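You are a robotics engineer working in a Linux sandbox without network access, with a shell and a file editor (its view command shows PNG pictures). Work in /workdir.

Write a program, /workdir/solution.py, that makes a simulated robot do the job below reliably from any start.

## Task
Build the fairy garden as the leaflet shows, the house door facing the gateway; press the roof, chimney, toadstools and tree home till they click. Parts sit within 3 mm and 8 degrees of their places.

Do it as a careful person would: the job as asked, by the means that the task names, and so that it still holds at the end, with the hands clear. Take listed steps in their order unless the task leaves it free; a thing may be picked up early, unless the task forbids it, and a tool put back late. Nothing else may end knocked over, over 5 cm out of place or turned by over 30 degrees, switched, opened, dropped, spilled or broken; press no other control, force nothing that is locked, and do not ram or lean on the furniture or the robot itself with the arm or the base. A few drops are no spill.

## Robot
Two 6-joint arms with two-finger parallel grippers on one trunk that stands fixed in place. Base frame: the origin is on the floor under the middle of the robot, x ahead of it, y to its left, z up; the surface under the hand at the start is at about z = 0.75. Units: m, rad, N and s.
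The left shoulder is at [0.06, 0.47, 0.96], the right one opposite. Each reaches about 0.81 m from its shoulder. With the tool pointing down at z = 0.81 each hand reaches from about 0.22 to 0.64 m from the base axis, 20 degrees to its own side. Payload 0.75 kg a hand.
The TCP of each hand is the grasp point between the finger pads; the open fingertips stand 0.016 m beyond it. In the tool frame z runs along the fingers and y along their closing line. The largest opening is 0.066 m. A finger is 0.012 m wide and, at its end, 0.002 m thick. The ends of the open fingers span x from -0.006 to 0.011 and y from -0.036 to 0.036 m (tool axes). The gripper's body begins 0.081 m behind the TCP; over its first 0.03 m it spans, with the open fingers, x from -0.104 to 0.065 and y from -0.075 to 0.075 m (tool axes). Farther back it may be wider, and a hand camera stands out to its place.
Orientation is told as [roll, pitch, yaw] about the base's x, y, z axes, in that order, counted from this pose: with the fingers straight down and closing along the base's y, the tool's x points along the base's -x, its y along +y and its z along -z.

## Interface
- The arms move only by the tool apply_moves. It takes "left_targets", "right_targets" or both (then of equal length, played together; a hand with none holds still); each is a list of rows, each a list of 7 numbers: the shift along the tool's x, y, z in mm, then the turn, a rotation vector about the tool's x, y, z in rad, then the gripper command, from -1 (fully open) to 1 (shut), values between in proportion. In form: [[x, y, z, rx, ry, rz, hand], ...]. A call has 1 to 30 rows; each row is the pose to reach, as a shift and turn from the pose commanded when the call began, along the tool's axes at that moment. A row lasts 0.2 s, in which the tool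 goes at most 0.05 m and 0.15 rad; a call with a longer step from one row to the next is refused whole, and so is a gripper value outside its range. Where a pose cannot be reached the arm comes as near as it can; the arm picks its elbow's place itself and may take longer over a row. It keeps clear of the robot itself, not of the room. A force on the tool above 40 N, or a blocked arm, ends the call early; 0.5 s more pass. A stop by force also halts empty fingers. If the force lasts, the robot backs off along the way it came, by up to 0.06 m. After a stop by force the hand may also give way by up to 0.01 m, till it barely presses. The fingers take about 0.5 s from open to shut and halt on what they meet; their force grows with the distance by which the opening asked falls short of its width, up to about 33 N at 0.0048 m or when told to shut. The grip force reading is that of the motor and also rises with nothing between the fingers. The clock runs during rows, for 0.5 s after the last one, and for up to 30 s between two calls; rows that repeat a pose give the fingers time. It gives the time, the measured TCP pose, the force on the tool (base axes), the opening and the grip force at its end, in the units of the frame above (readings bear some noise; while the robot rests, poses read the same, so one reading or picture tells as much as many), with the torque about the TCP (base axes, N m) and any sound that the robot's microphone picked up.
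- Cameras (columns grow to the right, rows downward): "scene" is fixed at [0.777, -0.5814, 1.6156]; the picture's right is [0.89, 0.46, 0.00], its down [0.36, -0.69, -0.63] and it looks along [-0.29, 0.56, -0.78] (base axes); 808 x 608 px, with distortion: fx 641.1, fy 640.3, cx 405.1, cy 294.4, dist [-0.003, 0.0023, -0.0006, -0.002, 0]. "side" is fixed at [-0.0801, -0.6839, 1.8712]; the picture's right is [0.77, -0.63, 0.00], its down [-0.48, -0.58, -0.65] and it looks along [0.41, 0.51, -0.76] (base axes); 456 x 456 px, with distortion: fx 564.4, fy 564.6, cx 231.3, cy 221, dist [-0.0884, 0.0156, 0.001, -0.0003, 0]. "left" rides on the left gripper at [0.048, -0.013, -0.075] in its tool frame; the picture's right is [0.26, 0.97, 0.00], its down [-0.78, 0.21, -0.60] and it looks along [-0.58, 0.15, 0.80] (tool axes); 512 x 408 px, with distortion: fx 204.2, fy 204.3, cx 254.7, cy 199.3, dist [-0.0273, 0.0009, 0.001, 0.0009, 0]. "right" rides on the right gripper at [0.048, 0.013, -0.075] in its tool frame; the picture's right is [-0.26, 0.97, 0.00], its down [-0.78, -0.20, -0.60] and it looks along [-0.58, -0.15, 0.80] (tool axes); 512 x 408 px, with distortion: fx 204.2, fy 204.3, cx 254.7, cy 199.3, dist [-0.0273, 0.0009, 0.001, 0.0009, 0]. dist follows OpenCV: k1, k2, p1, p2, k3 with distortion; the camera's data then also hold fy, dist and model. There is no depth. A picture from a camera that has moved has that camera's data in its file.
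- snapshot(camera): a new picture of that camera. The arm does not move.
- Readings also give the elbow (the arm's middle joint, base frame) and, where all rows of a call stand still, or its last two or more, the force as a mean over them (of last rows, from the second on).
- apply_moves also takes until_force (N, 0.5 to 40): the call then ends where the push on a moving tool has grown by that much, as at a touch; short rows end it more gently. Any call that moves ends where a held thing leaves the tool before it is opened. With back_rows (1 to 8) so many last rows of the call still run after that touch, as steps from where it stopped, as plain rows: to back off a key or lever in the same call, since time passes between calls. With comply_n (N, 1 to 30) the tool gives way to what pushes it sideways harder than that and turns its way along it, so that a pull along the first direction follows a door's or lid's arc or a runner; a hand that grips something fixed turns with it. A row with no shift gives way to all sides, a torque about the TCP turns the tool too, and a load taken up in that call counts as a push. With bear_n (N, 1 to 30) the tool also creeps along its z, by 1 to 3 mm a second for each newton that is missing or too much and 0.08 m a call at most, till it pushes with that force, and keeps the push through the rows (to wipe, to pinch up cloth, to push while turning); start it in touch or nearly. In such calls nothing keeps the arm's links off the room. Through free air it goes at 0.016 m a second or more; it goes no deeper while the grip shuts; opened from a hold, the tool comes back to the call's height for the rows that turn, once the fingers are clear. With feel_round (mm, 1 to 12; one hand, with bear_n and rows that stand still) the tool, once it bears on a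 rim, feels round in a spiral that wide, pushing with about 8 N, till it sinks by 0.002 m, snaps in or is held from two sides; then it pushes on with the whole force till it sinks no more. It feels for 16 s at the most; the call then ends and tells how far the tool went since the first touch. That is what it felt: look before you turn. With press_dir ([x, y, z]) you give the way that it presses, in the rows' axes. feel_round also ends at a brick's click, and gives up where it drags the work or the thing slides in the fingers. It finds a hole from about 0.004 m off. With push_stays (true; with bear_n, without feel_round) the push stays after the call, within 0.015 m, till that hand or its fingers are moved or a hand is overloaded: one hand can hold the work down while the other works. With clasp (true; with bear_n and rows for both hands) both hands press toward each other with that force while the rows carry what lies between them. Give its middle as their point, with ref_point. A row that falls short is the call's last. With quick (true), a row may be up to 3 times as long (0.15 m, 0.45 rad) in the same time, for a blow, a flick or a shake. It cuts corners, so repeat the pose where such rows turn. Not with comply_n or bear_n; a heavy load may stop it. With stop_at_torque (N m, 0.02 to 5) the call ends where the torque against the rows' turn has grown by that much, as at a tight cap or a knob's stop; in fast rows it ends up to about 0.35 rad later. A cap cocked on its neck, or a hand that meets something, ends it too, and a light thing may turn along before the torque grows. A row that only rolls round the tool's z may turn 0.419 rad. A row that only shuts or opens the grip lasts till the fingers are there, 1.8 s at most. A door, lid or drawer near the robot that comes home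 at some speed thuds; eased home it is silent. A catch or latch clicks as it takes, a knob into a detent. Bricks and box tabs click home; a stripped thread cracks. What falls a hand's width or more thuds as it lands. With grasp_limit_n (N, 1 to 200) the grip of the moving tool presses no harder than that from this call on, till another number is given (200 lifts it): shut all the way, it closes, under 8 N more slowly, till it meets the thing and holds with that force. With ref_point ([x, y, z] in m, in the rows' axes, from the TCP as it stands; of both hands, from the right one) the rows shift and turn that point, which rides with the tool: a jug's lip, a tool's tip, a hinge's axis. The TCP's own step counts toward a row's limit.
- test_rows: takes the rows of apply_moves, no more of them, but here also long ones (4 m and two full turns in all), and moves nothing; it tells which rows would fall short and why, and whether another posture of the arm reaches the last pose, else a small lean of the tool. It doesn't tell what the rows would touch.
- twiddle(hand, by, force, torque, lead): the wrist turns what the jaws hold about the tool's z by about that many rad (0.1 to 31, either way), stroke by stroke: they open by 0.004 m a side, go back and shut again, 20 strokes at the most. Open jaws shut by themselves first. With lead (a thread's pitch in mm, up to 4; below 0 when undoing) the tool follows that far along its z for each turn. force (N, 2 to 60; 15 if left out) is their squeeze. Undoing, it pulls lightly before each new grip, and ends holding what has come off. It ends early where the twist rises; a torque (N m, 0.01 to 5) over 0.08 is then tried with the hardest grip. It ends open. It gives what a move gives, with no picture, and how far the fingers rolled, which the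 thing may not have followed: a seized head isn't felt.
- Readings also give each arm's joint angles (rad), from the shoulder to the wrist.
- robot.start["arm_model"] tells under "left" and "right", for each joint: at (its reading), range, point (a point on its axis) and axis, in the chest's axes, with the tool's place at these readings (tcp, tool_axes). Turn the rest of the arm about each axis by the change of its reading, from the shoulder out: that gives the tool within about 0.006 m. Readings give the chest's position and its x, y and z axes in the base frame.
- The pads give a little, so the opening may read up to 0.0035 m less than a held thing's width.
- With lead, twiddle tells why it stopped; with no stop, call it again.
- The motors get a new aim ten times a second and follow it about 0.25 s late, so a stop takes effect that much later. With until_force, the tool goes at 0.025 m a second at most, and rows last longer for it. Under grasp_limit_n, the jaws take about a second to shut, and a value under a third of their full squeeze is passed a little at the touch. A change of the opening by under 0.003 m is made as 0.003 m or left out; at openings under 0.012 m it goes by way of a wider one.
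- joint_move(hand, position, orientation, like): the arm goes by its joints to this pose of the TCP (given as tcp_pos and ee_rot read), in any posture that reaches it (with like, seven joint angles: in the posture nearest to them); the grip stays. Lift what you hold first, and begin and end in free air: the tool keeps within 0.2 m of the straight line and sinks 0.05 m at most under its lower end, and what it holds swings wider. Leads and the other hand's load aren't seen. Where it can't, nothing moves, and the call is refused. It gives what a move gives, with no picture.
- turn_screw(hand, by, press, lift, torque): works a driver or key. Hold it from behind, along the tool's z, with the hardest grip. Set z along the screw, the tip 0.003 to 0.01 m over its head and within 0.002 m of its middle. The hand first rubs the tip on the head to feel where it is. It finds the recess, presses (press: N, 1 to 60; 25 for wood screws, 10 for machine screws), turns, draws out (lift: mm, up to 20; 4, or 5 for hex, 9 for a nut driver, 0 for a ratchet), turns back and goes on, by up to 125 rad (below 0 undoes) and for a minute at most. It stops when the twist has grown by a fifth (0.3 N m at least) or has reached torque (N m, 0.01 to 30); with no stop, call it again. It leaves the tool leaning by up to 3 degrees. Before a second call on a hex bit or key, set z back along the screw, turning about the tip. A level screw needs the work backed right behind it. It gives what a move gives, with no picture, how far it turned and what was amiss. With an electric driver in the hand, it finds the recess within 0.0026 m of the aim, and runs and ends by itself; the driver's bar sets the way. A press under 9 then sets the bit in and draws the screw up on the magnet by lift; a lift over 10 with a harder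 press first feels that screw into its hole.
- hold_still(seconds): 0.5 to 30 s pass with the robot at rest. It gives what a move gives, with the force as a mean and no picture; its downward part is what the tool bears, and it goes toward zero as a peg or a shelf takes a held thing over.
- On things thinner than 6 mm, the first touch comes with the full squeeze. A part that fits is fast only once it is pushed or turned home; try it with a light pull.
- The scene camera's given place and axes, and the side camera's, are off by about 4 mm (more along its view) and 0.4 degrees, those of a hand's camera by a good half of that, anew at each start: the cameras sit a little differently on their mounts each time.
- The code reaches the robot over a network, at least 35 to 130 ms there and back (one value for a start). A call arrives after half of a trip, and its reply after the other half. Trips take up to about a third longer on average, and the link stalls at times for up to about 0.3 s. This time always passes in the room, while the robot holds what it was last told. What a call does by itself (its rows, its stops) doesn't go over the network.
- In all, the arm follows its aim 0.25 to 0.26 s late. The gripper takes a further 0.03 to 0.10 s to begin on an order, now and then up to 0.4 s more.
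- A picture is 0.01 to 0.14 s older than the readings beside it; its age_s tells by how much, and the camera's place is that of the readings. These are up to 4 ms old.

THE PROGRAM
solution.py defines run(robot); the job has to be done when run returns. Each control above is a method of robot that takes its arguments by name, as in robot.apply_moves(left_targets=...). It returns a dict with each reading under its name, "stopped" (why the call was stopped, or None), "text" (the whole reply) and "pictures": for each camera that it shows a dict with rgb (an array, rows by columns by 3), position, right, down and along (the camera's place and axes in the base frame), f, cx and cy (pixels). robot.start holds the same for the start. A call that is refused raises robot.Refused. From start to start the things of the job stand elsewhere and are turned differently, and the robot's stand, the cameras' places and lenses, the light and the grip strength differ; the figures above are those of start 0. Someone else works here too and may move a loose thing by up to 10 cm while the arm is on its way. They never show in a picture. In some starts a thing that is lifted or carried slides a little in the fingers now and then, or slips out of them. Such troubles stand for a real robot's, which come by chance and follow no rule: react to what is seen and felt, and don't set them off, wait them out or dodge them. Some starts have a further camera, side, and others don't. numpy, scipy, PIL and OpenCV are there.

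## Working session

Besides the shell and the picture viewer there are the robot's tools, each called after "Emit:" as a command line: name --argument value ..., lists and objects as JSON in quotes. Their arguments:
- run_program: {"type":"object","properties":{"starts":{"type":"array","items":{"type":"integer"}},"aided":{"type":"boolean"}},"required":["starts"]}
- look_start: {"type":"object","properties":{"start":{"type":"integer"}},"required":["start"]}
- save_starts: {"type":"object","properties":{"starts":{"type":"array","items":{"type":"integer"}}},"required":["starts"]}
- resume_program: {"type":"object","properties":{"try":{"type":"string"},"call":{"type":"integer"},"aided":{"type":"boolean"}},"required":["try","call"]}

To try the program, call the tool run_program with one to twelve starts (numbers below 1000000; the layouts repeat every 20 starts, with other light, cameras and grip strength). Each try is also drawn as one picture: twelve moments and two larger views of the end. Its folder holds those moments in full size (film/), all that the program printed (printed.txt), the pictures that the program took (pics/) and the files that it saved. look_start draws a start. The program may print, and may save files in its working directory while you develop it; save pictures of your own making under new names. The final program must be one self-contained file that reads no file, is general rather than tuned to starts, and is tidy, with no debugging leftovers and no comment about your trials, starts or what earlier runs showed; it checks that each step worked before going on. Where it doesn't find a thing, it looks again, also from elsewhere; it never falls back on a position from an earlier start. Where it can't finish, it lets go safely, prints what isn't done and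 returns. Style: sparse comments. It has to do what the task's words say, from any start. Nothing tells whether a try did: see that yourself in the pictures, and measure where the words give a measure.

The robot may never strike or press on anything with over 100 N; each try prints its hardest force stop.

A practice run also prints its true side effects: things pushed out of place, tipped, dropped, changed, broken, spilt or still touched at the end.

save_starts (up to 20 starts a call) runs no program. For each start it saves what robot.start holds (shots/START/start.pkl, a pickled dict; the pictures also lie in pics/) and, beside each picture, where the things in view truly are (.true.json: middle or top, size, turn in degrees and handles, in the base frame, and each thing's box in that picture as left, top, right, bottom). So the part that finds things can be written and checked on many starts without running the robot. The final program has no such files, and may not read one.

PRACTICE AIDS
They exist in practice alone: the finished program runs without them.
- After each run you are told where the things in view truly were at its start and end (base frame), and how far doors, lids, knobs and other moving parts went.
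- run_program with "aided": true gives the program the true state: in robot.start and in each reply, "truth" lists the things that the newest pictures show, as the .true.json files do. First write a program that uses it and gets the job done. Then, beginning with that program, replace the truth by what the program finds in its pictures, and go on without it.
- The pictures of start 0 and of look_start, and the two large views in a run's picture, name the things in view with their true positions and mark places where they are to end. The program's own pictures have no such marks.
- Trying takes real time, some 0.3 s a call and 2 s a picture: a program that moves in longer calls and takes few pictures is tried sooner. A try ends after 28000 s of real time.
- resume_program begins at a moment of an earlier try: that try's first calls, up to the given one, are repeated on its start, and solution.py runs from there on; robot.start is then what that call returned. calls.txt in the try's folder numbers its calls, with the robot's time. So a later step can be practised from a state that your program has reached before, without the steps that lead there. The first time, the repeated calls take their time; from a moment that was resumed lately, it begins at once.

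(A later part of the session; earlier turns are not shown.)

```bash
cd /workdir; cat src/i_scout.py; cat dev/job.py dev/src.py dev/ed.py dev/fv.py dev/at.py
```

```text
# ---------------------------------------------------------------- knowing where things are

# the left hand's round over the table, which the right hand mirrors: x, y, z, azimuth, tilt
ROUND = np.array([(0.38, 0.36, 0.92, -1.2, -0.4), (0.38, 0.12, 0.92, -0.8, -0.4), (0.38, 0.2, 0.98, 0, -0.4),
                  (0.5, 0.2, 0.92, 0.8, -0.4), (0.5, 0.36, 0.92, 0.4, -0.4), (0.56, 0.44, 0.92, 0.4, -0.2),
                  (0.62, 0.2, 0.92, 0, 0.4), (0.62, 0.2, 0.92, -0.8, 0.4)])
PLAINEST_FIRST = ["roof", "red cap", "square stone", "three-sided stone", "flower pot", "tree", "house", "round stone",
                  "block", "orange cap", "chimney", "tall stalk", "short stalk"]
SURE, LIKELY = 0.85, 0.6


def grounded(shape, pose):
    return shifted(pose, (TABLE - place(pose, shape.corners)[:, 2].min()) * Z)


def door_votes(view, pose, others):
    """How well each of the house's turns puts the door and windows on the dark patches of its wall."""
    degrees, votes = np.arange(0, 360, 10), np.zeros(36)
    aside = np.abs(180 - (degrees + 180) % 360)
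    door, window = np.interp(aside, (15, 24), (1, 0)), np.interp(np.abs(aside - 62.5), (9, 18), (1, 0))
    for height, pattern in ((19, door), (24, door), (34, door + window)):
        points, normals = house_wall(degrees, np.full(36, height))
        points, normals = place(pose, points * MM), normals @ pose[:3, :3].T
        pixels = view.project(points)
        shown = ((np.sum(unit(view.eye - points) * normals, 1) > 0.25) & view.inside(pixels)
                 & ~screened(view.eye, points, view.screens + others))
        if shown.sum() > 5:
            red = view.read(view.image, pixels)[:, 0] + 5
            dark = np.clip(np.log(np.percentile(red[shown], 75) / red) / 0.5, 0, 1)
            votes += [np.roll(pattern, k) @ (shown * (2 * dark - 1)) for k in range(36)]
    return votes


class Scout(Hands):
    def __init__(self, robot):
        super().__init__(robot)
        shapes = {"saucer": SAUCER, "rack": RACK, "leaflet": LEAFLET}
        kinds = {"block": BLOCK, **{name: kind for name, kind, *_ in STEPS}}
        self.named = {name: Thing(name, shape) for name, shape in shapes.items()}
        self.named.update({name: Thing(name, kind.shape, kind) for name, kind in kinds.items()})
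        self.things = list(self.named.values())
        self.saucer, self.rack = self.named["saucer"], self.named["rack"]
        self.sightings, self.marks = [], []

    def learn(self, view, fit, moved=False):
        """Calibrates the arms by one more sighting of the saucer."""
        if fit is None or fit.score < 0.6 or fit.count < 50:
            return False
        if moved:
            self.marks.append(frame(about(Z, heading(fit.pose[:3, 0])), np.r_[fit.pose[:2, 3], TABLE]))
        self.sightings.append((view.arm.hand, view.readings, len(self.marks) - 1, inverse(fit.pose) @ view.pose,
                               sighting_weight(view, fit)))
        self.marks = calibrate(self.arms, self.sightings, self.marks)
        self.saucer.settle(self.marks[-1])
        return True

    def fit_saucer(self, view, shift, turning):
        pose = self.saucer.pose
        fit = seek(SAUCER, pose, camera_spread(view, pose, shift, turning), [view], self.others(self.saucer))
        fitted(self.saucer, [view], pose, fit)  # dev
        return fit

    def sweep(self, arm):
        side, views = 1 if arm.hand == "left" else -1, []
        arm.open(OPEN)
        arm.bias = np.zeros(6)
        for x, y, z, azimuth, tilt in ROUND * (1, side, 1, side, 1):
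            arm.swing(pointing([x, y, z], azimuth, tilt))
            views.append(self.look(arm))
        arm.swing(forward(arm.hand, PARKED[arm.hand]))
        return views

    def survey(self):
        """Both hands look over the whole table; calibrates them and finds everything that lies loose."""
        views, moved = [], True
        for arm in self.arms.values():
            self.park(arm)
        for arm in self.arms.values():
            own = self.sweep(arm)
            fit, first = find_saucer(Survey(own, height=LAWN * MM))
            if self.learn(first, fit, moved):
                moved = False
                for view in sorted(own, key=lambda view: norm(view.eye - self.saucer.middle)):
                    self.renew(view)
                    if view is not first:
                        self.learn(view, self.fit_saucer(view, 0.004, 0.025))
            views += own
        if moved:
            raise Mishap("the saucer isn't to be seen")
        for view in views:
            self.renew(view)
        if self.rack.seat is None:
            self.find_fixtures(Survey(views, self.others(), 0.015))
        loose = [self.named[name] for name in PLAINEST_FIRST if self.named[name].base is None]
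        for thing in loose:
            thing.settle(None)
        survey = Survey(views, self.others())
        for thing in loose:
            for rating, pose in survey.find(thing.kind, self.others())[:1]:
                log("found", thing.name, rating, pose[:3, 3] / MM, np.degrees(np.arccos(pose[2, 2])))  # dev
                if rating > LIKELY:
                    thing.settle(grounded(thing.shape, pose))
        block, roof = self.named["block"], self.named["roof"]
        if block.seat is None and roof.seat is not None and roof.base is None:
            block.settle(frame(pos=np.r_[roof.middle[:2], TABLE]))

    def find_fixtures(self, survey):
        rack, leaflet = find_rack(survey, self.others()), find_leaflet(survey, self.others())
        if not rack or not leaflet:
            raise Mishap("the rack or the leaflet isn't to be seen")
        log("rack", rack.score, "leaflet", leaflet.score)  # dev
        self.rack.settle(grounded(RACK, rack.pose))
        self.named["leaflet"].settle(leaflet.pose)
        for name, spot in RACKED.items():
            self.named[name].settle(self.rack.pose @ spot, self.rack)
        for shape in survey.clutter(self.others()):
            self.things.append(Thing("clutter", shape))
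            self.things[-1].settle(frame(pos=TABLE * Z))

    def circle_saucer(self):
        """Both hands look at the saucer from several sides, which finds it anew and calibrates them there."""
        moved = True
        for arm in self.arms.values():
            self.park(self.other(arm))
            arm.bias = np.zeros(6)
            for aside, elevation, distance in ((0, 1.2, 0.28), (1.1, 0.9, 0.2), (0.5, 0.6, 0.2), (-0.5, 0.7, 0.18), (-1.1, 1.0, 0.22)):
                dislike = sloping(elevation, heading(self.saucer.middle - SHOULDER[arm.hand]) + aside)
                if self.vantage(arm, place(self.saucer.pose, lathe((80, LAWN), sides=6) * MM), distance, dislike, [self.saucer]):
                    view = self.look(arm)
                    fit = find_saucer(Survey([view], height=LAWN * MM))[0] if moved else self.fit_saucer(view, 0.004, 0.02)
                    moved = not self.learn(view, fit, moved) and moved
        if moved:
            raise Mishap("the saucer isn't where it was")

    def locate(self, arm):
        """A picture, with the arm's place corrected by the saucer in it."""
        view = self.look(arm)
        fit = self.fit_saucer(view, 0.002, 0.008)
        if fit.score < 0.5:
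            fit = self.fit_saucer(view, 0.005, 0.02)
        if fit.score < 0.45:
            raise Mishap("the saucer isn't where it was")
        arm.correct(self.saucer.pose @ inverse(fit.pose))
        self.renew(view)
        return view

    def freedom(self, thing):
        """By how many degrees a loose thing's tilt and heading may be off."""
        if thing.kind in (ROOF, TREE):
            return 5, 5, 5 * (thing.kind is TREE)
        return 0.5, 0.5, 5 if thing.kind is None or thing.kind.period(thing.pose) else 0

    def study(self, arm, part):
        """Looks at a loose part from above, and brings it and its neighbours up to date."""
        self.park(self.other(arm))
        for distance, elevation in ((0.14, 1.2), (0.22, 1.3), (0.17, 0.8), (0.14, 1.2)):
            if not self.vantage(arm, part.corners[::3], distance, sloping(elevation), [part]):
                continue
            view, expected = self.look(arm), part.middle
            self.refresh_around(part, view)
            others = self.others(part)
            found = [(rating - 0.25 * (norm(place(pose, part.shape.middle)[0] - expected) > 0.025), pose)
                     for rating, pose in Survey([view], others).find(part.kind, others, 3)]
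            log("study", part.name, *(f"{r:.2f}/{norm(place(p, part.shape.middle)[0] - expected) / MM:.0f}" for r, p in found[:5]))  # dev
            rating, pose = max(found, key=lambda option: option[0], default=(0, None))
            if rating > SURE:
                part.settle(pose)
                if norm(part.middle - expected) < 0.025:
                    return self.examine(arm, part, view)
        part.settle(None)
        raise Mishap(f"the {part.name} isn't where it was")

    def refresh_around(self, part, view):
        for thing in self.known(part):
            near = norm((thing.middle - part.middle)[:2]) < thing.shape.radius + 0.08
            if near and thing.base is None and (thing.kind or thing is self.rack):
                fit = self.refit(thing, [view], (5, 5, 1.5), (0.5, 0.5, self.freedom(thing)[2] if thing.kind else 1))
                if fit.score > 0.55 and fit.count > 30:
                    thing.settle(grounded(thing.shape, fit.pose))

    def examine(self, arm, part, view):
        """Fits a part closely, and tells a stalk's ends and the house's sides apart."""
        options = [part.pose]
        if part.kind in (TALL_STALK, SHORT_STALK):
            body = place(part.pose, part.shape.pieces[1]).mean(0)
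            options.append(frame(about(Z, np.pi), body) @ shifted(part.pose, -body))
        fits = [self.refit(part, [view], (2, 2, 2), self.freedom(part), pose=pose) for pose in options]
        log("  examine", *(fit.score for fit in fits))  # dev
        part.settle(max(fits, key=lambda fit: fit.score).pose)
        if part.kind is HOUSE:
            self.find_door(arm, part, view)
        lift = part.corners[:, 2].min() - TABLE
        part.settle(shifted(part.pose, -lift * (part.middle - view.eye) / (part.middle - view.eye)[2]))

    def find_door(self, arm, house, view):
        votes, first = 0, heading(house.middle - view.eye)
        for aside in (0, 1.5, -1.5, 3):
            if self.vantage(arm, house.corners[::3], 0.15, sloping(0.75, first + aside), [house]):
                view = self.look(arm)
                spot = self.refit(house, [view], (4, 4, 3), (0.5, 0.5, 0)).pose
                votes = votes + door_votes(view, spot, self.others(house))
                rivals = np.roll(votes, -votes.argmax())[3:-2]
                log("door", votes.argmax() * 10, votes.max(), rivals.max())  # dev
                if votes.max() > rivals.max() + 2:
                    turned = spot @ frame(about(Z, np.radians(10 * votes.argmax())))
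                    return house.settle(self.refit(house, [view], (1, 1, 1), (0.3, 0.3, 6), pose=turned).pose)
        raise Mishap("the door isn't to be seen")
from rec import *
import src,traceback,copy,resource
G={'n':0,'fits':[],'views':{},'R':None,'f':None}
def fmt(a):
    if isinstance(a,np.ndarray): return '['+' '.join(f'{v:.1f}' for v in a.ravel())+']'
    return f'{a:.2f}' if isinstance(a,(float,np.floating)) else str(a).replace('np.float64','').replace('np.float32','')
def log(*a):
    R=G['R']
    print(f"{R.base+len(R.log):4d} p{G['n']:<3d}" if R else '',*map(fmt,a),file=G['f'] or sys.stdout,flush=True)
def looked(view): G['n']+=1; view.number=G['n']
def fitted(thing,views,start,fit):
    G['fits'].append((thing.name,[(getattr(v,'number',0),v.pose.copy()) for v in views],start.copy(),fit.pose,fit.score,fit.count,fit.surprise))
def report(B,part):
    R=G['R']
    if not R or not R.truth: return ''
    s=[t for t in R.truth if t['name']=='garden saucer']; c=[t for t in R.truth if t['name']==TRUE.get(part.name,'fence panel' if 'fence' in part.name else None)]
    if not s or not c: return ''
    mine=place(inverse(B.saucer.pose),part.middle)[0]; S=tpose(s[0])
    t=min(c,key=lambda t:norm(place(inverse(S),np.array(t['centre']))[0]-mine))
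    return f"| true-est {fmt((place(inverse(S),np.array(t['centre']))[0]-mine)*1000)} yaw {(t['yaw']-s[0]['yaw']+180)%360-180:.0f} tilt {t['tilt']} z {(t['foot_top_z'][0]-TABLE)*1000:.1f}"
class P(pickle.Pickler):
    def persistent_id(s,o):
        if o is G['R']: return 'R'
        return NAMES.get(id(o))
class U(pickle.Unpickler):
    def persistent_load(s,k): return G['R'] if k=='R' else eval(k,vars(src))
NAMES={}
for k,v in vars(src).items():
    if isinstance(v,(Kind,Shape)): NAMES[id(v)]=k
    if isinstance(v,Kind): NAMES[id(v.shape)]=k+'.shape'
def checkpoint(B,name):
    R=G['R']; n=R.base+len(R.log); log('=====',name,'clock',R.last.get('clock'),'cpu',round(time.process_time())); P(open(f'state_{n}.pkl','wb')).dump(B)
def restore(run,n): return U(open(f'/workdir/runs/{run}/state_{n}.pkl','rb')).load()
for k in ('log','looked','fitted','report','checkpoint'): setattr(src,k,globals()[k])
class Rec2(Rec):
    def __getattr__(s,name):
        def call(**k):
            r=getattr(s.r,name)(**k)
            if 'clock' in r: s.last=strip(r)
            s.learn(r); s.log.append(dict(name=name,k=k,r=strip(r)))
            if r.get('stopped'): log('STOP',r['stopped'])
            for key in r:
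                if key not in s.keys and not any(w in key for w in ('truth','joints allow','taken','mean force','stopped in','stops so far')): log('   #',key,r[key])
            return r
        return call
def main(robot,body,resume=None):
    cv2.setNumThreads(1); R=G['R']=Rec2(robot); G['f']=open('dev.txt','w')
    try:
        if resume:
            R.base=resume[1]; B=restore(*resume)
            for a in B.arms.values(): a.note(robot.start)
        else: B=Builder(R)
        body(B)
    except Exception: log('CRASH',traceback.format_exc()); print(traceback.format_exc()[-300:])
    finally:
        log('END clock',R.last.get('clock'),'cpu',round(time.process_time()),'MB',resource.getrusage(0).ru_maxrss//1024); R.dump(); pickle.dump(G['fits'],open('fits.pkl','wb'))
import glob,sys,pickle,os,time
def source(upto='z'): return ''.join(open(f).read() for f in sorted(glob.glob('/workdir/src/[a-z]_*.py')) if os.path.basename(f)[0]<=upto)
for _f in sorted(glob.glob('/workdir/src/[a-z]_*.py')): exec(compile(open(_f).read(),_f,'exec'))
np.set_printoptions(precision=2,suppress=True,linewidth=200)
def load(n): return pickle.load(open(f'/workdir/runs/{n}/log.pkl','rb'))
def save(n,im,k=1):
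    im=np.clip(im,0,255).astype(np.uint8)
    if k!=1: im=cv2.resize(im,None,fx=k,fy=k,interpolation=cv2.INTER_CUBIC)
    cv2.imwrite(f'/workdir/v/{n}.png',im[...,::-1])
def grid(ims,n):
    ims=list(ims)
    while len(ims)%n: ims.append(ims[0]*0)
    return np.vstack([np.hstack(ims[i:i+n]) for i in range(0,len(ims),n)])
def overlay(view,items,size=400,half=None,at=None,text='',others=(),flip=True,gain=True,dots=True):
    out=[view.outline(s,p,others)[0] for s,p in items]; A=np.vstack(out) if out else np.zeros((0,2))
    if at is None: at=(A.min(0)+A.max(0))/2 if len(A) else np.array(view.image.shape[1::-1])/2
    if half is None: half=max(16,np.abs(A-at).max()*1.25) if len(A) else 250
    k=size/(2*half)*(-1 if flip else 1); M=np.array([[k,0,size/2-k*at[0]],[0,k,size/2-k*at[1]]])
    im=cv2.warpAffine(view.image,M,(size,size),flags=cv2.INTER_CUBIC)
    if gain: im=np.clip(im/np.percentile(im,99).clip(20),0,1)**0.8*255
    im=np.ascontiguousarray(np.clip(im,0,255).astype(np.uint8))
    for P,c in zip(out,[(0,255,255),(255,0,255),(255,255,0),(0,0,255)]*9):
        for p in (P@M[:,:2].T+M[:,2])*dots: cv2.circle(im,(int(p[0]*16),int(p[1]*16)),14,c,-1,16,4)
    cv2.putText(im,text,(3,13),0,0.42,(0,0,0),3,16); cv2.putText(im,text,(3,13),0,0.42,(255,255,255),1,16)
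    return im
def read_pose(r,h): return frame(Rotation.from_euler('xyz',r[h+'_ee_rot']).as_matrix()@DOWN,r[h+'_tcp_pos'])
import json
def picture(run,name):
    p=json.load(open(f'/workdir/runs/{run}/pics/{name}.json')); p['rgb']=cv2.imread(f'/workdir/runs/{run}/pics/{name}.png')[...,::-1]; return p
def pics(run): return sorted(os.path.basename(f)[:-4] for f in glob.glob(f'/workdir/runs/{run}/pics/*.png'))
def shot(run,n): return picture(run,[k for k in pics(run) if k[:3]!='000'][n-1])
def sub(f,a,b,n=1):
    f='/workdir/src/'+[g for g in __import__('os').listdir('/workdir/src') if g[0]==f][0] if len(f)==1 else f
    s=open(f).read(); assert s.count(a)==n,(f,a,s.count(a)); open(f,'w').write(s.replace(a,b))
def between(f,a,b,new):
    import os
    f='/workdir/src/'+[g for g in os.listdir('/workdir/src') if g[0]==f][0]
    s=open(f).read(); assert s.count(a)==1,(a,s.count(a)); i=s.index(a); j=s.index(b,i) if b else len(s); open(f,'w').write(s[:i]+new+s[j:])
# sheet of logged fits: fv.py run first last [names]
from src import *
run,a,b=sys.argv[1],int(sys.argv[2]),int(sys.argv[3]); only=sys.argv[4].split(',') if len(sys.argv)>4 and sys.argv[4] else None; size=int(sys.argv[5]) if len(sys.argv)>5 else 250
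SH={'saucer':SAUCER,'rack':RACK,'block':BLOCK.shape,'leaflet':LEAFLET,**{n:k.shape for n,k,*_ in STEPS}}
names=[n for n in pics(run) if n[:3]!='000']; ims=[]
for name,views,start,pose,score,count,sur in pickle.load(open(f'/workdir/runs/{run}/fits.pkl','rb')):
    for n,P in views:
        if a<=n<=b and (name in only if only else name!='saucer'):
            ims.append(overlay(View(picture(run,names[n-1]),P),[(SH[name],pose)],size,text=f'p{n} {name[:9]} {score:.2f} n{count} s{sur:.1f}'))
print(len(ims)); save('a',grid(ims[:30],min(len(ims),1500//size)))
from src import *
def state(run,call):
    s,lg=load(run)
    class R: start=s
    arms={h:Arm(R,h) for h in HANDS}
    for e in lg[:call]:
        if 'left_tcp_pos' in e['r']:
            for a in arms.values(): a.note(e['r'])
    return arms,lg
```

```bash
cd /workdir; cat src/j_build.py
```

```text
# ---------------------------------------------------------------- building

BAY = np.array([0.365, 0.02, TABLE])
SPOTS = box(np.arange(0.27, 0.62, 0.03), np.arange(-0.33, 0.42, 0.03), [TABLE])
EASY = 5.0


def lane_gap(points, start, end):
    """How near the points come to the level line from start to end."""
    way = (end - start)[:2]
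    offsets = (points - start)[:, :2]
    return norm(offsets - np.outer(np.clip(offsets @ way / max(way @ way, 1e-9), 0, 1), way)).min()


class Builder(Scout):
    def __init__(self, robot):
        super().__init__(robot)
        self.done = set()

    # ------------------------------------------------------------ planning

    def spots(self, part, room):
        """Poses in which the part could be laid down, on a few roomy spots."""
        rings = np.concatenate([lathe((part.shape.radius + extra, 0), sides=16) for extra in (-0.01, 0.01, 0.03, 0.05)])
        taken = (room.sunk(SPOTS[:, None] + rings)[..., 2] > 0).reshape(len(SPOTS), 4, -1).mean(2)
        cost = taken @ (300, 100, 3, 2) + 3 * norm((SPOTS - BAY) * (1, 0.5, 0)) + norm(SPOTS - part.middle)
        rest = part.kind.rests[0]
        for _ in range(7):
            spot = SPOTS[cost.argmin()]
            if cost.min() < 6:
                yield from yawed(spot, rest, np.pi / 8, part.kind.period(rest) or 0.1)
            cost[norm(SPOTS - spot) < 0.08] = np.inf

    def plan(self, part, goal, reserved=()):
        """The part's next move: to its goal or, if that is awkward, to a spot on the table from where it is easier."""
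        kind, room = part.kind, self.room(part)

        def costs(pose):
            return {hand: grasp_costs(hand, kind, pose, room) for hand in HANDS}

        def best(taking, leaving, pose):
            return min((Move(hand, kind, taking[hand], leaving[hand], pose) for hand in HANDS), key=lambda move: move.cost)

        taking, leaving = costs(part.pose), costs(goal)
        move = best(taking, leaving, goal)
        cost, final = (np.inf, False) if reserved else (move.cost, True)
        log("direct", part.name, move.hand, move.cost, *(f"{hand} {taking[hand].min():.1f} {leaving[hand].min():.1f}" for hand in HANDS))  # dev
        if cost > EASY:
            for pose in self.spots(part, self.room(part, reserved=reserved)):
                there = costs(pose)
                first = best(taking, there, pose)
                total = first.cost + (0 if reserved else 2) + min(best(there, leaving, goal).cost, BLOCKED / 2 if reserved else np.inf)
                if total < cost:
                    cost, move, final = total, first, False
            log("  via", move.hand, cost, move.cost, move.goal[:3, 3] / MM, final)  # dev
        if move.cost > BLOCKED + 6:
            raise Mishap(f"the {part.name} can't be gripped")
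        return move, final

    def prepare(self, part, goal, reserved=()):
        if part.seat is None:
            self.survey()
        if part.seat is None:
            raise Mishap(f"the {part.name} isn't to be seen")
        if part.base is None:
            self.study(self.arms["left" if part.middle[1] > 0 else "right"], part)
        return self.plan(part, goal, reserved)

    # ------------------------------------------------------------ taking and leaving

    def hover(self, arm, tool, width):
        """Goes to a pose short of the tool's, with the fingers as wide as there is room for."""
        room, best = self.room(), (np.inf, None, None)
        for back, up, opening in product((BACK, 0.06), (0, 0.015, 0.035), (OPEN, (OPEN + width) / 2, width)):
            pose = shifted(backed(tool, back), up * Z)
            near = np.clip(room.sunk(place(pose, skin(opening)))[:, 2].max() + 10, 0, None)
            cost = strain(solve(arm.hand, pose)) + 0.3 * near + 30 * (back + up + OPEN - opening)
            best = min(best, (cost, pose, opening), key=lambda option: option[0])
        if best[1] is None:
            raise Mishap("out of reach")
        self.park(self.other(arm))
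        arm.open(best[2])
        self.travel(arm, solve(arm.hand, best[1]))

    def reach(self, arm, tool, opening):
        arm.fingers(opening)
        arm.go(backed(tool, 0.03), step=0.012, ease=(1,))
        arm.go(backed(tool, 0.012), step=0.012)
        arm.nudge(np.eye(4), backed(tool, 0.005))
        arm.nudge(np.eye(4), tool)

    def pick(self, part, move):
        arm, opening = self.arms[move.hand], opening_for(move.width)
        self.hover(arm, part.pose @ move.grasp, opening)
        view = self.look(arm)
        fit = self.refit(part, [view], (4, 4, 3), np.multiply(self.freedom(part), 0.6))
        if fit.score < 0.45:
            raise Mishap(f"the {part.name} has moved")
        seen = place(fit.pose, part.shape.middle)[0]
        shift, sight = part.middle - seen, seen - view.eye
        tool = shifted(fit.pose, shift) @ move.grasp
        # the apparent size tells the height less well than the arm does, save for a roof that may stand on its block
        trusted = shift[2] if part.kind is ROOF else np.clip(shift[2] / 2, -2.5 * MM, 2.5 * MM)
        arm.correct(frame(pos=shift - (shift[2] - trusted) * sight / sight[2]))
        self.reach(arm, tool, opening)
        off = gap(np.eye(4), inverse(tool) @ arm.pose)
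        arm.fingers(0)
        log("pick", part.name, arm.hand, "tilt", np.degrees(np.arccos(-tool[2, 2])), "shift", shift / MM, "off", off / MM, "width", arm.width / MM, move.width / MM)  # dev
        if abs(arm.width + 1.2 * MM - move.width) > 3.5 * MM:
            self.let_go(arm, opening)
            raise Mishap(f"the {part.name} isn't between the fingers")
        part.base, part.seat = arm, inverse(move.grasp @ twisted(np.eye(4), off * (1, 0, 1, 0, 1, 0)))
        arm.go(shifted(arm.pose, 0.025 * Z), step=0.01)

    def let_go(self, arm, opening):
        arm.relax()
        arm.fingers(opening)
        arm.go(backed(arm.pose, BACK), step=0.012)

    def put(self, part, pose):
        arm = part.base
        self.travel(arm, solve(arm.hand, shifted(pose, 0.025 * Z) @ inverse(part.seat)))
        arm.go(shifted(pose, 0.008 * Z) @ inverse(part.seat), step=0.01)
        arm.nudge(part.seat, shifted(pose, -0.005 * Z), learn=0, ease=(0.3, 0.55, 0.8, 1))
        log("put", part.name, gap(pose, part.pose) / MM, arm.force)  # dev
        part.settle(grounded(part.shape, part.pose))
        self.let_go(arm, opening_for(arm.width + 2 * MM))

    # ------------------------------------------------------------ the saucer

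    def fetch_saucer(self):
        """Pulls the saucer by its rim to where both hands reach all of it, after clearing its way."""
        start, best = self.saucer.pose[:3, 3], (np.inf, None, None)
        around = [thing for thing in self.known(self.saucer) if thing.base is None]
        outlines = [np.vstack([np.linspace(hull, np.roll(hull, 1, 0), 8).reshape(-1, 3) for hull in
                               [thing.corners[ConvexHull(thing.corners[:, :2]).vertices]]]) for thing in around]
        for spot in [start, *(BAY + shifts(0.075, 0.015) + 0.055 * X)]:
            blocking = [thing for thing, outline in zip(around, outlines)
                        if lane_gap(outline, start, spot) < min(0.146, lane_gap(outline, start, start) - 0.002)]
            cost = (norm((spot - BAY) / 0.03) ** 2 + 3 * (spot is not start)
                    + sum(50 if thing.kind in (None, BLOCK) else 1.5 for thing in blocking))
            best = min(best, (cost, spot, blocking), key=lambda option: option[0])
        _, spot, blocking = best
        log("bay", start / MM, spot / MM, best[0], [thing.name for thing in blocking])  # dev
        if spot is not start:
            end = shifted(self.saucer.pose, spot - start)
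            lane = [np.vstack([centre + lathe((0.145, 0.03)) for centre in (start, spot)])]
            for part in blocking:
                move, _ = self.prepare(part, end @ frame(pos=0.03 * Z), lane)
                self.pick(part, move)
                self.put(part, move.goal)
            self.drag(end)
        self.circle_saucer()

    def drag(self, end):
        start, room, best = self.saucer.pose, self.room(self.saucer), (np.inf, None, None)
        way = unit(end[:3, 3] - start[:3, 3])
        for arm, side, tilt in product(self.arms.values(), (1, -1), np.arange(-0.6, 0.65, 0.1)):
            grasp = (inverse(start) @ pointing(start[:3, 3] + 0.1234 * way + 0.0325 * Z, heading(way) + side * np.pi / 2, tilt)
                     @ frame(pos=(-PAD, 0, 0.002 - TIP)))
            tools = np.array([start, end]) @ grasp
            cost = np.sum(strain(solve(arm.hand, tools)) + room.crowding(tools, np.full(2, 0.022))) + 3 * tilt ** 2
            best = min(best, (cost, arm, grasp), key=lambda option: option[0])
        _, arm, grasp = best
        if arm is None:
            raise Mishap("the saucer is out of reach")
        self.hover(arm, start @ grasp, 0.022)
        self.locate(arm)
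        self.reach(arm, start @ grasp, 0.022)
        arm.fingers(0)
        log("rim", arm.hand, best[0], arm.width / MM, gap(start @ grasp, arm.pose) / MM)  # dev
        try:
            for _ in range(2 if 2 * MM < arm.width < 10 * MM else 0):
                pull = np.clip(norm(gap(arm.pose, end @ grasp)[:2]) / MM, 0, 10)
                arm.go(end @ grasp, step=0.015, learn=0, forces=np.outer((0.5, 1), pull * way))
                log("  dragged", gap(end @ grasp, arm.pose) / MM, arm.force, arm.width / MM)  # dev
                self.saucer.settle(shifted(end, gap(end @ grasp, arm.pose)[:3] * (1, 1, 0)))
                if norm(gap(self.saucer.pose, end)[:2]) < 0.015:
                    break
        finally:
            self.let_go(arm, 0.022)

    # ------------------------------------------------------------ fitting a part

    def sight(self, part, base, cameras, gripped):
        """Measures where the held part and its base truly are."""
        arm, views = part.base, [self.locate(camera) for camera in cameras]
        if base is not self.saucer:
            base.settle(self.refit(base, views, (0.6, 0.6, 0.6), (0.7, 0.7, 0)).pose, base.base)
        rocking = 0.7 if part.kind.steady else 2.5
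        fit = self.refit(part, views, (2, 1, 2.5), (0.7, rocking, 0.7), arm.pose[:3, :3], arm.pose @ gripped)
        log("  in hand", round(fit.score, 2), gap(arm.pose @ gripped, fit.pose) @ np.kron(np.eye(2), arm.pose[:3, :3]) / MM)  # dev
        if fit.score < 0.4:
            raise Mishap(f"the {part.name} has slipped in the fingers")
        part.settle(fit.pose, arm)

    def aim(self, part, entry):
        """Brings the held part right over its hole."""
        for height in (1.5, 1.5, 1.5, 1.5, 1.5, 1.5, 1.5):
            off = gap(entry, part.pose)
            log("  at", off / MM, report(self, part))  # dev
            if norm(off[:2]) < 0.6 * MM and off[2] < 3 * MM:
                break
            part.base.nudge(part.seat, shifted(entry, height * MM * Z))

    def plunge(self, part, goal, depth, clicks):
        """Lowers the part into its hole and presses it home; tells whether it clicked."""
        arm = part.base
        for height in (depth / 2, -0.002):
            arm.nudge(part.seat, shifted(goal, height * Z), learn=0)
            log("  in", gap(goal, part.pose) / MM, arm.force)  # dev
        for push in (8, 16, 24, 32) if clicks else (4,):
            arm.follow(arm.joints[None], learn=0, ease=(1, 1, 1), forces=np.outer((0.5, 1), -push * Z))
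            log("  press", push, gap(goal, part.pose) / MM, arm.force)  # dev
            if "click" in arm.reply["text"] or gap(goal, part.pose)[2] > depth - 1.5 * MM:
                break
        clicked = "click" in arm.reply["text"]
        arm.relax()
        return clicked

    def insert(self, part, base, seat, depth, clicks):
        arm, watcher, gripped = part.base, self.other(part.base), part.seat
        entry = shifted(seat, depth * Z)
        self.travel(arm, solve(arm.hand, base.pose @ shifted(entry, 0.012 * Z) @ inverse(part.seat)))
        points = place(base.pose @ entry, lathe((0.008, 0.003), (0.008, 0.012), (0.02, 0.003), sides=6))
        bearing = heading(points.mean(0) - arm.camera(arm.q)[:3, 3])
        cameras = [arm, watcher][:1 + self.vantage(watcher, points, 0.15, crosswise(bearing), [part, base])]
        self.sight(part, base, cameras, gripped)
        for attempt in range(4):
            for height in (7, 3.5):
                arm.nudge(part.seat, base.pose @ shifted(entry, height * MM * Z))
            if clicks or attempt:
                self.sight(part, base, cameras, gripped)
            self.aim(part, base.pose @ entry)
            clicked = self.plunge(part, base.pose @ seat, depth, clicks)
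            self.sight(part, base, cameras, gripped)
            off = gap(base.pose @ seat, part.pose)
            log("  seated", clicked, off / MM, report(self, part))  # dev
            if clicked or off[2] < (1.0 * MM if clicks else 0.65 * depth):
                break
            arm.go(shifted(arm.pose, (depth - off[2] + 0.012) * Z), step=0.006)
        part.settle(base.pose @ seat, base)
        self.let_go(arm, opening_for(arm.width + 2 * MM))
        fit = self.refit(part, [self.locate(camera) for camera in cameras], (1, 1, 2), (1, 1, 2 * bool(part.kind.period(seat))))
        log("  left", round(fit.score, 2), gap(part.pose, fit.pose) / MM, report(self, part))  # dev
        part.settle(fit.pose, base)

    def install(self, part, base, seat, depth, clicks):
        for _ in range(3):
            move, final = self.prepare(part, base.pose @ seat)
            self.pick(part, move)
            if final:
                return self.insert(part, base, inverse(base.pose) @ move.goal, depth, clicks)
            self.put(part, move.goal)
        raise Mishap(f"the {part.name} can't be brought to its place")

    def recover(self):
        """Frees both hands after a mishap; what they still hold is laid on the table."""
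        for arm in self.arms.values():
            arm.relax()
            if norm(arm.joints - PARKED[arm.hand]) > 0.2:
                arm.follow(arm.between(arm.joints, raised(arm.hand, arm.joints, 0.03), 0.4))
        for part in [thing for thing in self.things if isinstance(thing.base, Arm)]:
            arm = part.base
            if arm.width < 2 * MM:
                part.settle(None)
                continue
            self.park(self.other(arm))
            room = self.room()
            poses = np.array(list(self.spots(part, room)))
            tools = poses @ inverse(part.seat)
            cost = strain(solve(arm.hand, tools)) + room.crowding(tools, np.full(len(tools), opening_for(arm.width)))
            self.put(part, poses[cost.argmin()])
        for arm in self.arms.values():
            self.park(arm)

    def persist(self, action, *arguments, tries=3):
        for attempt in range(tries):
            try:
                if attempt:
                    self.recover()
                action(*arguments)
                return True
            except Mishap as mishap:
                log("MISHAP", mishap)  # dev
        return False

    def begin(self):
        for arm in self.arms.values():
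            arm.swing(forward(arm.hand, PARKED[arm.hand]))
        return self.persist(self.survey) and self.persist(self.fetch_saucer)

    def build(self):
        for name, _, base, seat, depth, clicks in STEPS:
            if name not in self.done and (base == "saucer" or base in self.done):
                checkpoint(self, name)  # dev
                if self.persist(self.install, self.named[name], self.named[base], seat, depth * MM, clicks):
                    self.done.add(name)
                else:
                    self.persist(self.recover)
        for arm in self.arms.values():
            self.park(arm)
```

```bash
cd /workdir; ls runs | tail -20; ls runs/018_start61 | head -30; cat dev/rec.py; grep -n "=====\|MISHAP\|END\|left \[\|  left" runs/018_start61/dev.txt | cut -c1-170 | head -60
```

```text
014_start48
014_start49
015_start50
015_start51
015_start52
015_start53
015_start54
015_start55
015_start56
015_start57
015_start58
015_start59
016_start60
016_start61
017_start60
017_start61
018_start60
018_start61
019_start60
020_start60
calls.txt
dev.txt
extra.pkl
film
film.png
fits.pkl
log.pkl
pics
printed.txt
solution.py
state_117.pkl
state_190.pkl
state_220.pkl
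state_263.pkl
state_302.pkl
state_355.pkl
state_374.pkl
state_440.pkl
state_472.pkl
state_527.pkl
state_555.pkl
state_58.pkl
state_583.pkl
state_612.pkl
from src import *
import src
def strip(r):
    r=dict(r); r['pictures']={c:{k:v for k,v in p.items() if k!='rgb'} for c,p in r.get('pictures',{}).items()}; return r
class Rec:
    def __init__(s,robot): s.r=robot; s.start=robot.start; s.log=[]; s.last=robot.start; s.tag=''; s.extra={}; s.Refused=robot.Refused; s.truth=robot.start.get('truth'); s.known={}; s.base=0; s.keys=set(robot.start); s.learn(robot.start)
    def learn(s,r):
        if r.get('truth'):
            s.truth=r['truth']
    def __getattr__(s,name):
        def call(**k):
            r=getattr(s.r,name)(**k)
            if 'clock' in r: s.last=strip(r)
            s.learn(r)
            s.log.append(dict(name=name,k=k,r=strip(r),last=s.last,tag=s.tag))
            if r.get('stopped'): print(s.base+len(s.log),'STOP',r['stopped'])
            for key in r:
                if key not in s.keys and not any(w in key for w in ('truth','joints allow','taken','mean force','stopped in')): print('   #',s.base+len(s.log),key,r[key])
            return r
        return call
    def dump(s): pickle.dump((s.start,s.log),open('log.pkl','wb')); pickle.dump(s.extra,open('extra.pkl','wb'))
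def okq(q): return (q[...,2]>0.45)&(q[...,2]<2.6)&(q[...,1]<1.2)&(q[...,4]>0.3)&(q[...,4]<2.1)&(np.abs(q[...,3])<2.0)&(np.abs(q[...,5])<2.8)
def look_pose(arm,point,dist,az,tilt,lean=0.25):
    M=pointing(np.zeros(3),az,tilt); ray=np.array([-np.sin(lean),0,np.cos(lean)])
    return shifted(M,point-place(M,arm.mount[:3,3]+ray*dist)[...,0,:])
def snap(R,arm):
    p=R.snapshot(camera=arm.hand)['pictures'][arm.hand]; q=solve(arm.hand,camera_pose(p)@inverse(arm.mount)); v=View(p,arm.camera(q),arm.screens()[:2]); v.q=q; return v
def home(h): return pointing([0.3,0.36 if h=='left' else -0.36,0.98],-0.4 if h=='left' else 0.4,0.1)
def calib(R,arms,S,hands=HANDS,sg=None,views=((0.3,0,0.3,0.2),(0.26,0.9,0.5,0.2),(0.26,-0.9,0.5,0.2),(0.22,-0.4,0.3,0.45),(0.22,0.5,0.3,0.45),(0.32,0,0.55,0.3))):
    sg=sg or []; ep=len(S)-1
    for h in hands:
        a=arms[h]; a.bias=np.zeros(6); n=0; c=S[-1][:3,3]+[0,0,0.03]; az0=heading(c-SHOULDER[h])
        for d,az,tilt,lean in views:
            for extra in np.arange(0,0.6,0.05):
                M=look_pose(a,c+unit((SHOULDER[h]-c)*[1,1,0])*extra*0.2,d,az0+az,tilt+extra*0.3,lean)
                if okq(solve(h,M)) and M[2,3]>0.86: break
            else: continue
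            a.swing(M); v=snap(R,a); f=seek(SAUCER,S[-1],camera_spread(v,S[-1],*((0.008,0.05) if n==0 else (0.004,0.015))),[v])
            if f.score>0.6 and f.count>60: n+=1; sg.append((h,v.q,ep,inverse(f.pose)@v.pose,sighting_weight(v,f))); S,r=calibrate(arms,sg,S)
        a.go(shifted(a.pose,[0,0,0.02])); a.swing(home(h)); print(h,n,a.flaws*1000)
    return S,sg
def tru(R,name): return [t for t in R.truth if t['name']==name][0]
def tpose(t,z=TABLE): return frame(about(Z,np.radians(t['yaw'])),[*t['centre'][:2],z])
TRUE={'round stone':'round stepping stone','square stone':'square stepping stone','three-sided stone':'three-sided stepping stone','house':'pot house','roof':'house roof','chimney':'chimney','tall stalk':'tall stalk','short stalk':'short stalk','red cap':'red toadstool cap','orange cap':'orange toadstool cap','flower pot':'little flower pot','gateway':'garden gateway','fence':'fence panel'}
SHEET=[]
def watch_seek(R):
    old=src.seek
    def seek(shape,start,basis,views,others=(),**k):
        f=old(shape,start,basis,views,others,**k)
        for v in views[:3]:
            if shape is not SAUCER or 1: SHEET.append(overlay(v,[(shape,f.pose)],270,text=f'{R.base+len(R.log)} {R.tag} {f.score:.2f} n{f.count} s{f.surprise:.1f}',others=others))
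        return f
    src.seek=seek
def sheet(name):
    if SHEET: cv2.imwrite(name+'.jpg',grid(SHEET,6)[...,::-1],[1,90]); SHEET.clear()
16:  58 p26  ===== round stone clock 118.50 cpu 29
51: 117 p42    left 0.75 [0.5 0.5 -0.7 5.4 -16.5 -0.0] | true-est [-0.0 -0.4 -0.5] yaw 172 tilt 0 z 21.0
52: 117 p42  ===== square stone clock 180.60 cpu 31
96: 190 p62    left 0.85 [-0.2 0.2 -1.0 2.1 -15.0 0.2] | true-est [0.6 -0.4 -0.5] yaw 0 tilt 0 z 21.0
97: 190 p62  ===== three-sided stone clock 261.70 cpu 34
110: 220 p70    left 0.85 [0.1 0.3 -0.9 -8.2 5.6 3.2] | true-est [2.7 5.0 -0.5] yaw 0 tilt 0 z 21.0
111: 220 p70  ===== house clock 302.70 cpu 36
132: 263 p81    left 0.79 [-0.4 1.6 -0.8 28.4 12.5 17.3] | true-est [-0.0 -0.4 0.0] yaw 5 tilt 0 z 21.0
133: 263 p81  ===== roof clock 370.10 cpu 38
155: 302 p91    left 0.86 [-0.2 1.5 0.3 -21.3 -9.7 0.0] | true-est [0.2 -1.4 0.5] yaw 174 tilt 0 z 68.0
156: 302 p91  ===== chimney clock 426.20 cpu 40
181: 355 p103   left 0.80 [1.1 -1.0 -0.9 7.5 -3.4 -0.0] | true-est [-0.8 0.9 -0.2] yaw -116 tilt 0 z 97.0
182: 355 p103 ===== tall stalk clock 499.60 cpu 43
187: 358 p104 MISHAP the tall stalk can't be gripped
192: 364 p105 MISHAP the tall stalk can't be gripped
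197: 370 p106 MISHAP the tall stalk can't be gripped
198: 374 p106 ===== short stalk clock 551.20 cpu 50
204: 386 p108 MISHAP a move fell short
211: 408 p110 MISHAP a move fell short
218: 430 p112 MISHAP a move fell short
220: 440 p112 ===== flower pot clock 667.60 cpu 53
236: 472 p120   left 0.79 [-0.4 0.4 -1.5 2.7 10.4 -0.0] | true-est [0.9 0.6 5.4] yaw 41 tilt 0 z 21.0
237: 472 p120 ===== tree clock 715.10 cpu 55
262: 527 p132   left 0.71 [0.3 -0.5 -1.6 -7.7 -15.8 -0.0] 
263: 527 p132 ===== fence 1 clock 801.90 cpu 61
274: 555 p139   left 0.72 [0.2 -0.5 -0.2 -13.0 -8.5 5.3] | true-est [1.1 0.4 -0.6] yaw 43 tilt 0 z 22.0
275: 555 p139 ===== fence 2 clock 838.50 cpu 62
294: 583 p143   left 0.81 [0.4 0.3 1.0 -9.6 -2.9 3.6] | true-est [0.4 1.2 -0.6] yaw 77 tilt 0 z 22.0
295: 583 p143 ===== fence 3 clock 875.90 cpu 63
308: 612 p150   left 0.69 [-0.0 -1.3 0.0 -2.8 -0.4 -8.1] | true-est [0.4 -0.1 -0.6] yaw 133 tilt 0 z 22.0
309: 612 p150 ===== gateway clock 909.90 cpu 63
321: 641 p157   left 0.82 [0.5 0.2 -2.6 -6.9 3.3 0.1] | true-est [0.4 1.0 0.3] yaw 0 tilt 0 z 22.0
322: 643 p157 END clock 956.40 cpu 64 MB 319
```

View /workdir/runs/018_start61/film.png

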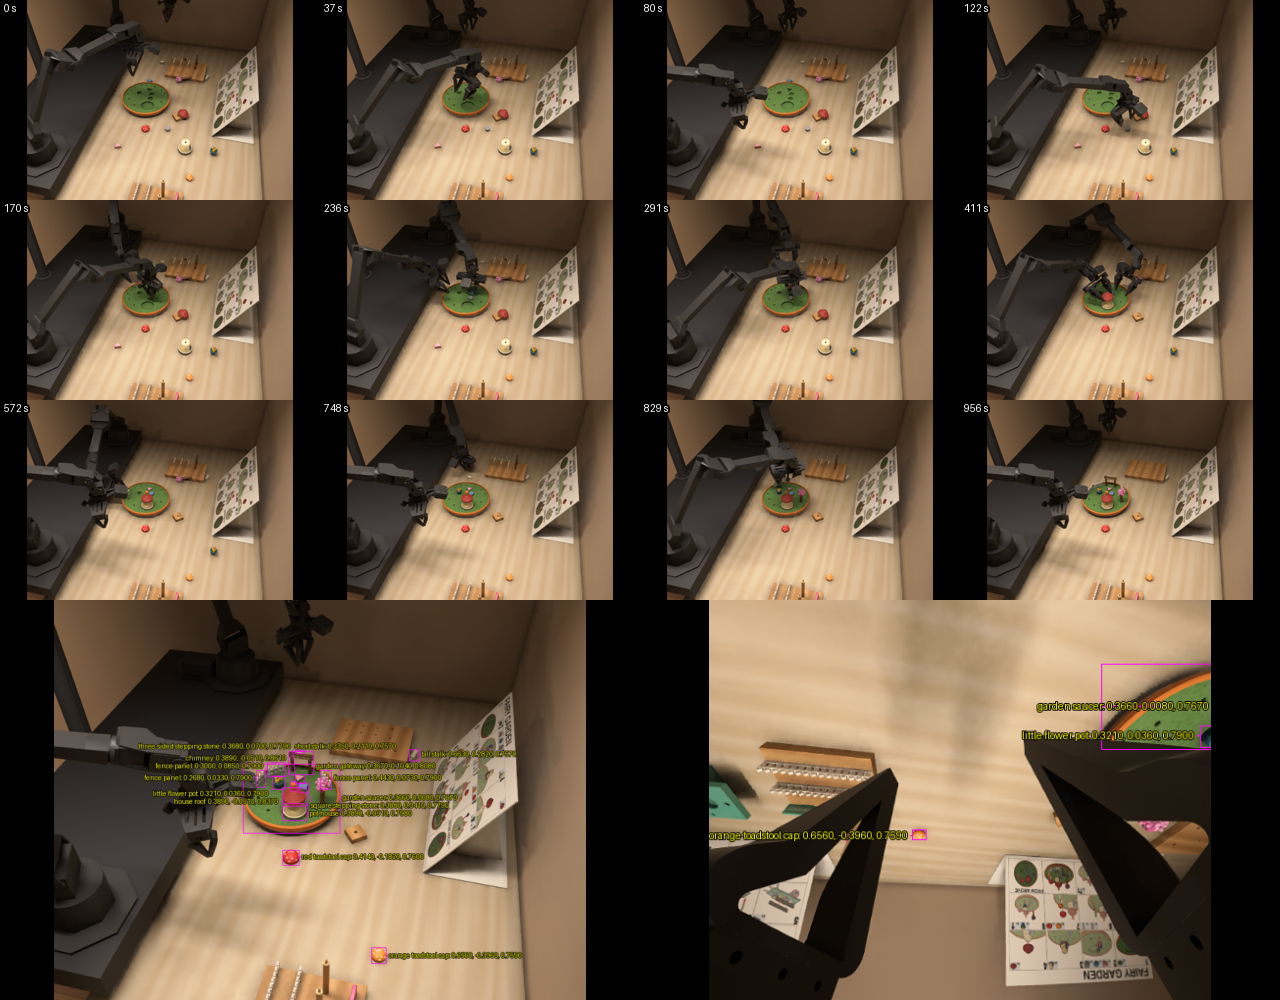

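```bash
cd /workdir; sed -n 111,182p runs/018_start61/dev.txt | cut -c1-190
```

```text
 220 p70  ===== house clock 302.70 cpu 36
 223 p71  study house 1.09/5 1.09/5 1.07/5 0.61/2 0.57/3
 223 p71    examine 0.63
 225 p72  door 60 0.48 0.10
 227 p73  door 60 0.48 -0.22
 230 p74  door 20 -1.66 -4.41
 230 p74  direct house right 0.07 left inf 0.1 right 0.0 0.0
 238 p75  pick house right tilt 10.53 shift [-3.8 0.4 3.8] off [-0.0 -0.1 -0.2 0.4 1.1 -0.6] width 45.00 46.00
 243 p77    in hand 0.71 [1.9 -1.3 -0.2 10.5 3.9 -17.2]
 245 p77    at [-0.8 -0.8 3.5 1.3 -3.4 -0.6] | true-est [0.1 -0.3 1.5] yaw 4 tilt 1 z 35.0
 246 p77    at [1.4 1.0 0.2 7.5 -9.9 -3.9] | true-est [0.1 -0.6 1.8] yaw 4 tilt 1 z 32.0
 247 p77    at [-1.8 -2.1 -2.0 -2.9 0.0 -0.6] | true-est [0.2 -0.5 2.0] yaw 4 tilt 1 z 29.0
 248 p77    at [1.5 0.6 4.7 -0.1 -5.6 0.8] | true-est [0.3 -0.8 2.3] yaw 4 tilt 1 z 36.0
 249 p77    at [1.2 0.8 3.0 -2.1 -4.3 0.0] | true-est [0.1 -0.6 2.0] yaw 4 tilt 1 z 35.0
 250 p77    at [1.4 1.0 2.5 -2.5 -3.9 0.2] | true-est [0.2 -0.3 1.5] yaw 4 tilt 1 z 34.0
 251 p77    at [1.2 0.3 2.4 -6.6 -4.2 -1.5] | true-est [0.1 -0.9 1.6] yaw 4 tilt 1 z 34.0
 253 p77    in [0.4 1.0 5.5 -11.0 4.1 0.1] [-3.3 -2.8 0.7]
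 254 p77    in [0.2 0.8 -1.0 -14.4 5.8 3.4] [-5.0 -4.3 0.5]
 255 p77    press 4 [0.5 1.0 -1.1 -15.2 5.9 4.0] [-2.1 -1.9 6.3]
 258 p79    in hand 0.75 [1.0 -1.7 -0.8 6.6 -13.8 -10.7]
 258 p79    seated False [-0.3 1.6 0.6 -12.4 23.3 -4.9] | true-est [0.2 0.5 0.5] yaw 5 tilt 2 z 21.0
 263 p81    left 0.79 [-0.4 1.6 -0.8 28.4 12.5 17.3] | true-est [-0.0 -0.4 0.0] yaw 5 tilt 0 z 21.0
 263 p81  ===== roof clock 370.10 cpu 38
 266 p82  study roof 1.29/6 0.81/10 0.34/11 0.22/10 0.13/8
 266 p82    examine 0.80
 266 p82  direct roof right 1.63 left inf 0.4 right 0.3 0.2
 274 p83  pick roof right tilt 27.69 shift [-0.6 0.0 -0.5] off [1.0 0.3 -0.1 2.7 3.3 -1.7] width 56.40 58.00
 279 p85    in hand 0.85 [2.2 -0.1 1.7 6.4 9.9 -6.1]
 283 p87    in hand 0.85 [0.5 0.3 0.7 5.5 8.6 -3.1]
 283 p87    at [0.3 0.7 6.1 4.6 -10.9 1.8] | true-est [-0.6 -1.0 0.1] yaw 176 tilt 1 z 79.0
 284 p87    at [-0.4 -1.3 0.4 -4.8 -9.1 -1.4] | true-est [-0.2 -1.9 -0.2] yaw 176 tilt 1 z 74.0
 285 p87    at [0.0 -0.9 -0.4 -7.3 -11.6 2.5] | true-est [-0.8 -1.5 -0.4] yaw 176 tilt 1 z 73.0
 286 p87    at [0.5 0.9 1.9 -3.1 -12.5 -2.3] | true-est [-0.4 -1.7 0.3] yaw 176 tilt 1 z 76.0
 287 p87    at [0.5 1.0 2.0 -3.3 -12.3 -1.7] | true-est [-0.4 -1.6 0.2] yaw 176 tilt 1 z 76.0
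 288 p87    at [-0.4 -0.0 2.2 -10.1 -7.5 -8.7] | true-est [-0.3 -1.5 0.0] yaw 175 tilt 1 z 76.0
 289 p87    in [-0.1 0.8 3.3 -13.5 -4.1 -1.4] [-1.4 -5.6 0.7]
 290 p87    in [0.2 1.1 2.1 -14.1 -9.1 -3.2] [-3.8 -7.3 5.1]
 291 p87    press 8 [-0.0 1.1 1.5 -14.0 -9.2 -6.8] [-0.9 -5.3 10.4]
 292 p87     # heard snap
 292 p87    press 16 [-0.3 0.9 0.1 -8.7 -1.8 -12.4] [-0.1 -3.4 18.8]
 293 p87    press 24 [-1.2 1.4 -5.7 -1.5 12.9 -18.8] [1.2 -2.4 25.6]
 294 p87    press 32 [-13.9 4.2 -33.3 12.7 75.9 -22.2] [4.6 6.8 18.4]
 297 p89    in hand 0.59 [0.5 1.3 10.5 2.7 -1.5 -3.9]
 297 p89    seated False [-4.9 3.9 -40.1 12.0 74.3 -13.4] | true-est [-3.6 3.2 40.7] yaw 175 tilt 0 z 68.0
 302 p91    left 0.86 [-0.2 1.5 0.3 -21.3 -9.7 0.0] | true-est [0.2 -1.4 0.5] yaw 174 tilt 0 z 68.0
 302 p91  ===== chimney clock 426.20 cpu 40
 305 p92  study chimney 1.39/4 1.39/4 1.03/505 0.98/505 0.97/505
 305 p92    examine 0.79
 305 p92  direct chimney left 30.30 left 0.0 0.1 right inf 0.0
 305 p92    via left 2.90 0.01 [317.7 215.1 755.1] False
 313 p93  pick chimney left tilt 3.88 shift [0.0 -0.8 -1.8] off [0.7 -1.6 -0.6 2.4 3.4 0.1] width 13.50 14.80
 317 p93  put chimney [-0.2 0.9 -1.0 1.0 -2.7 2.5] [-2.1 3.1 10.7]
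 322 p94  study chimney 1.49/3 1.48/3 0.82/8 0.82/8 0.57/264
 322 p94    examine 0.83
 322 p94  direct chimney left 0.91 left 0.0 0.1 right inf 0.0
 330 p95  pick chimney left tilt 34.44 shift [-0.1 0.1 -0.9] off [-0.1 -0.2 -1.4 1.2 -6.7 -4.0] width 13.50 14.80
 335 p97    in hand 0.85 [1.2 -0.7 -0.1 -2.7 -3.1 2.5]
 339 p99    in hand 0.86 [0.5 -0.0 -0.6 -1.4 -11.0 0.8]
 339 p99    at [0.4 -0.1 5.5 -11.7 -3.6 6.4] | true-est [-0.8 -0.1 -0.7] yaw -119 tilt 1 z 110.0
 340 p99    at [0.3 0.9 1.2 -6.0 -5.5 5.2] | true-est [-1.0 -0.2 -0.5] yaw -119 tilt 1 z 106.0
 341 p99    at [-0.4 0.3 0.9 -7.7 -2.3 7.4] | true-est [-1.6 0.3 -0.2] yaw -119 tilt 1 z 106.0
 342 p99    in [-0.5 0.1 6.0 -8.0 -4.4 7.1] [-1.2 2.1 3.5]
 343 p99    in [-0.2 0.2 0.9 -6.0 -3.0 8.5] [-1.0 3.5 3.0]
 344 p99    press 8 [-0.4 0.3 0.7 -6.0 -3.2 6.0] [0.1 0.9 11.1]
 345 p99     # heard snap
 345 p99    press 16 [0.1 0.5 -0.7 -2.7 -6.0 7.5] [1.9 -1.9 18.2]
 346 p99    press 24 [0.4 1.2 -2.8 6.1 -17.5 3.0] [2.6 -2.9 24.5]
 347 p99    press 32 [1.0 3.2 -8.4 23.4 -32.7 -4.5] [3.5 -5.4 30.0]
 350 p101   in hand 0.82 [-4.6 -0.2 -5.3 3.5 122.8 -6.0]
 350 p101   seated False [1.3 3.9 -0.6 165.7 -43.7 -3.0] | true-est [0.9 1.7 0.6] yaw -116 tilt 0 z 98.0
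 355 p103   left 0.80 [1.1 -1.0 -0.9 7.5 -3.4 -0.0] | true-est [-0.8 0.9 -0.2] yaw -116 tilt 0 z 97.0
 355 p103 ===== tall stalk clock 499.60 cpu 43
```

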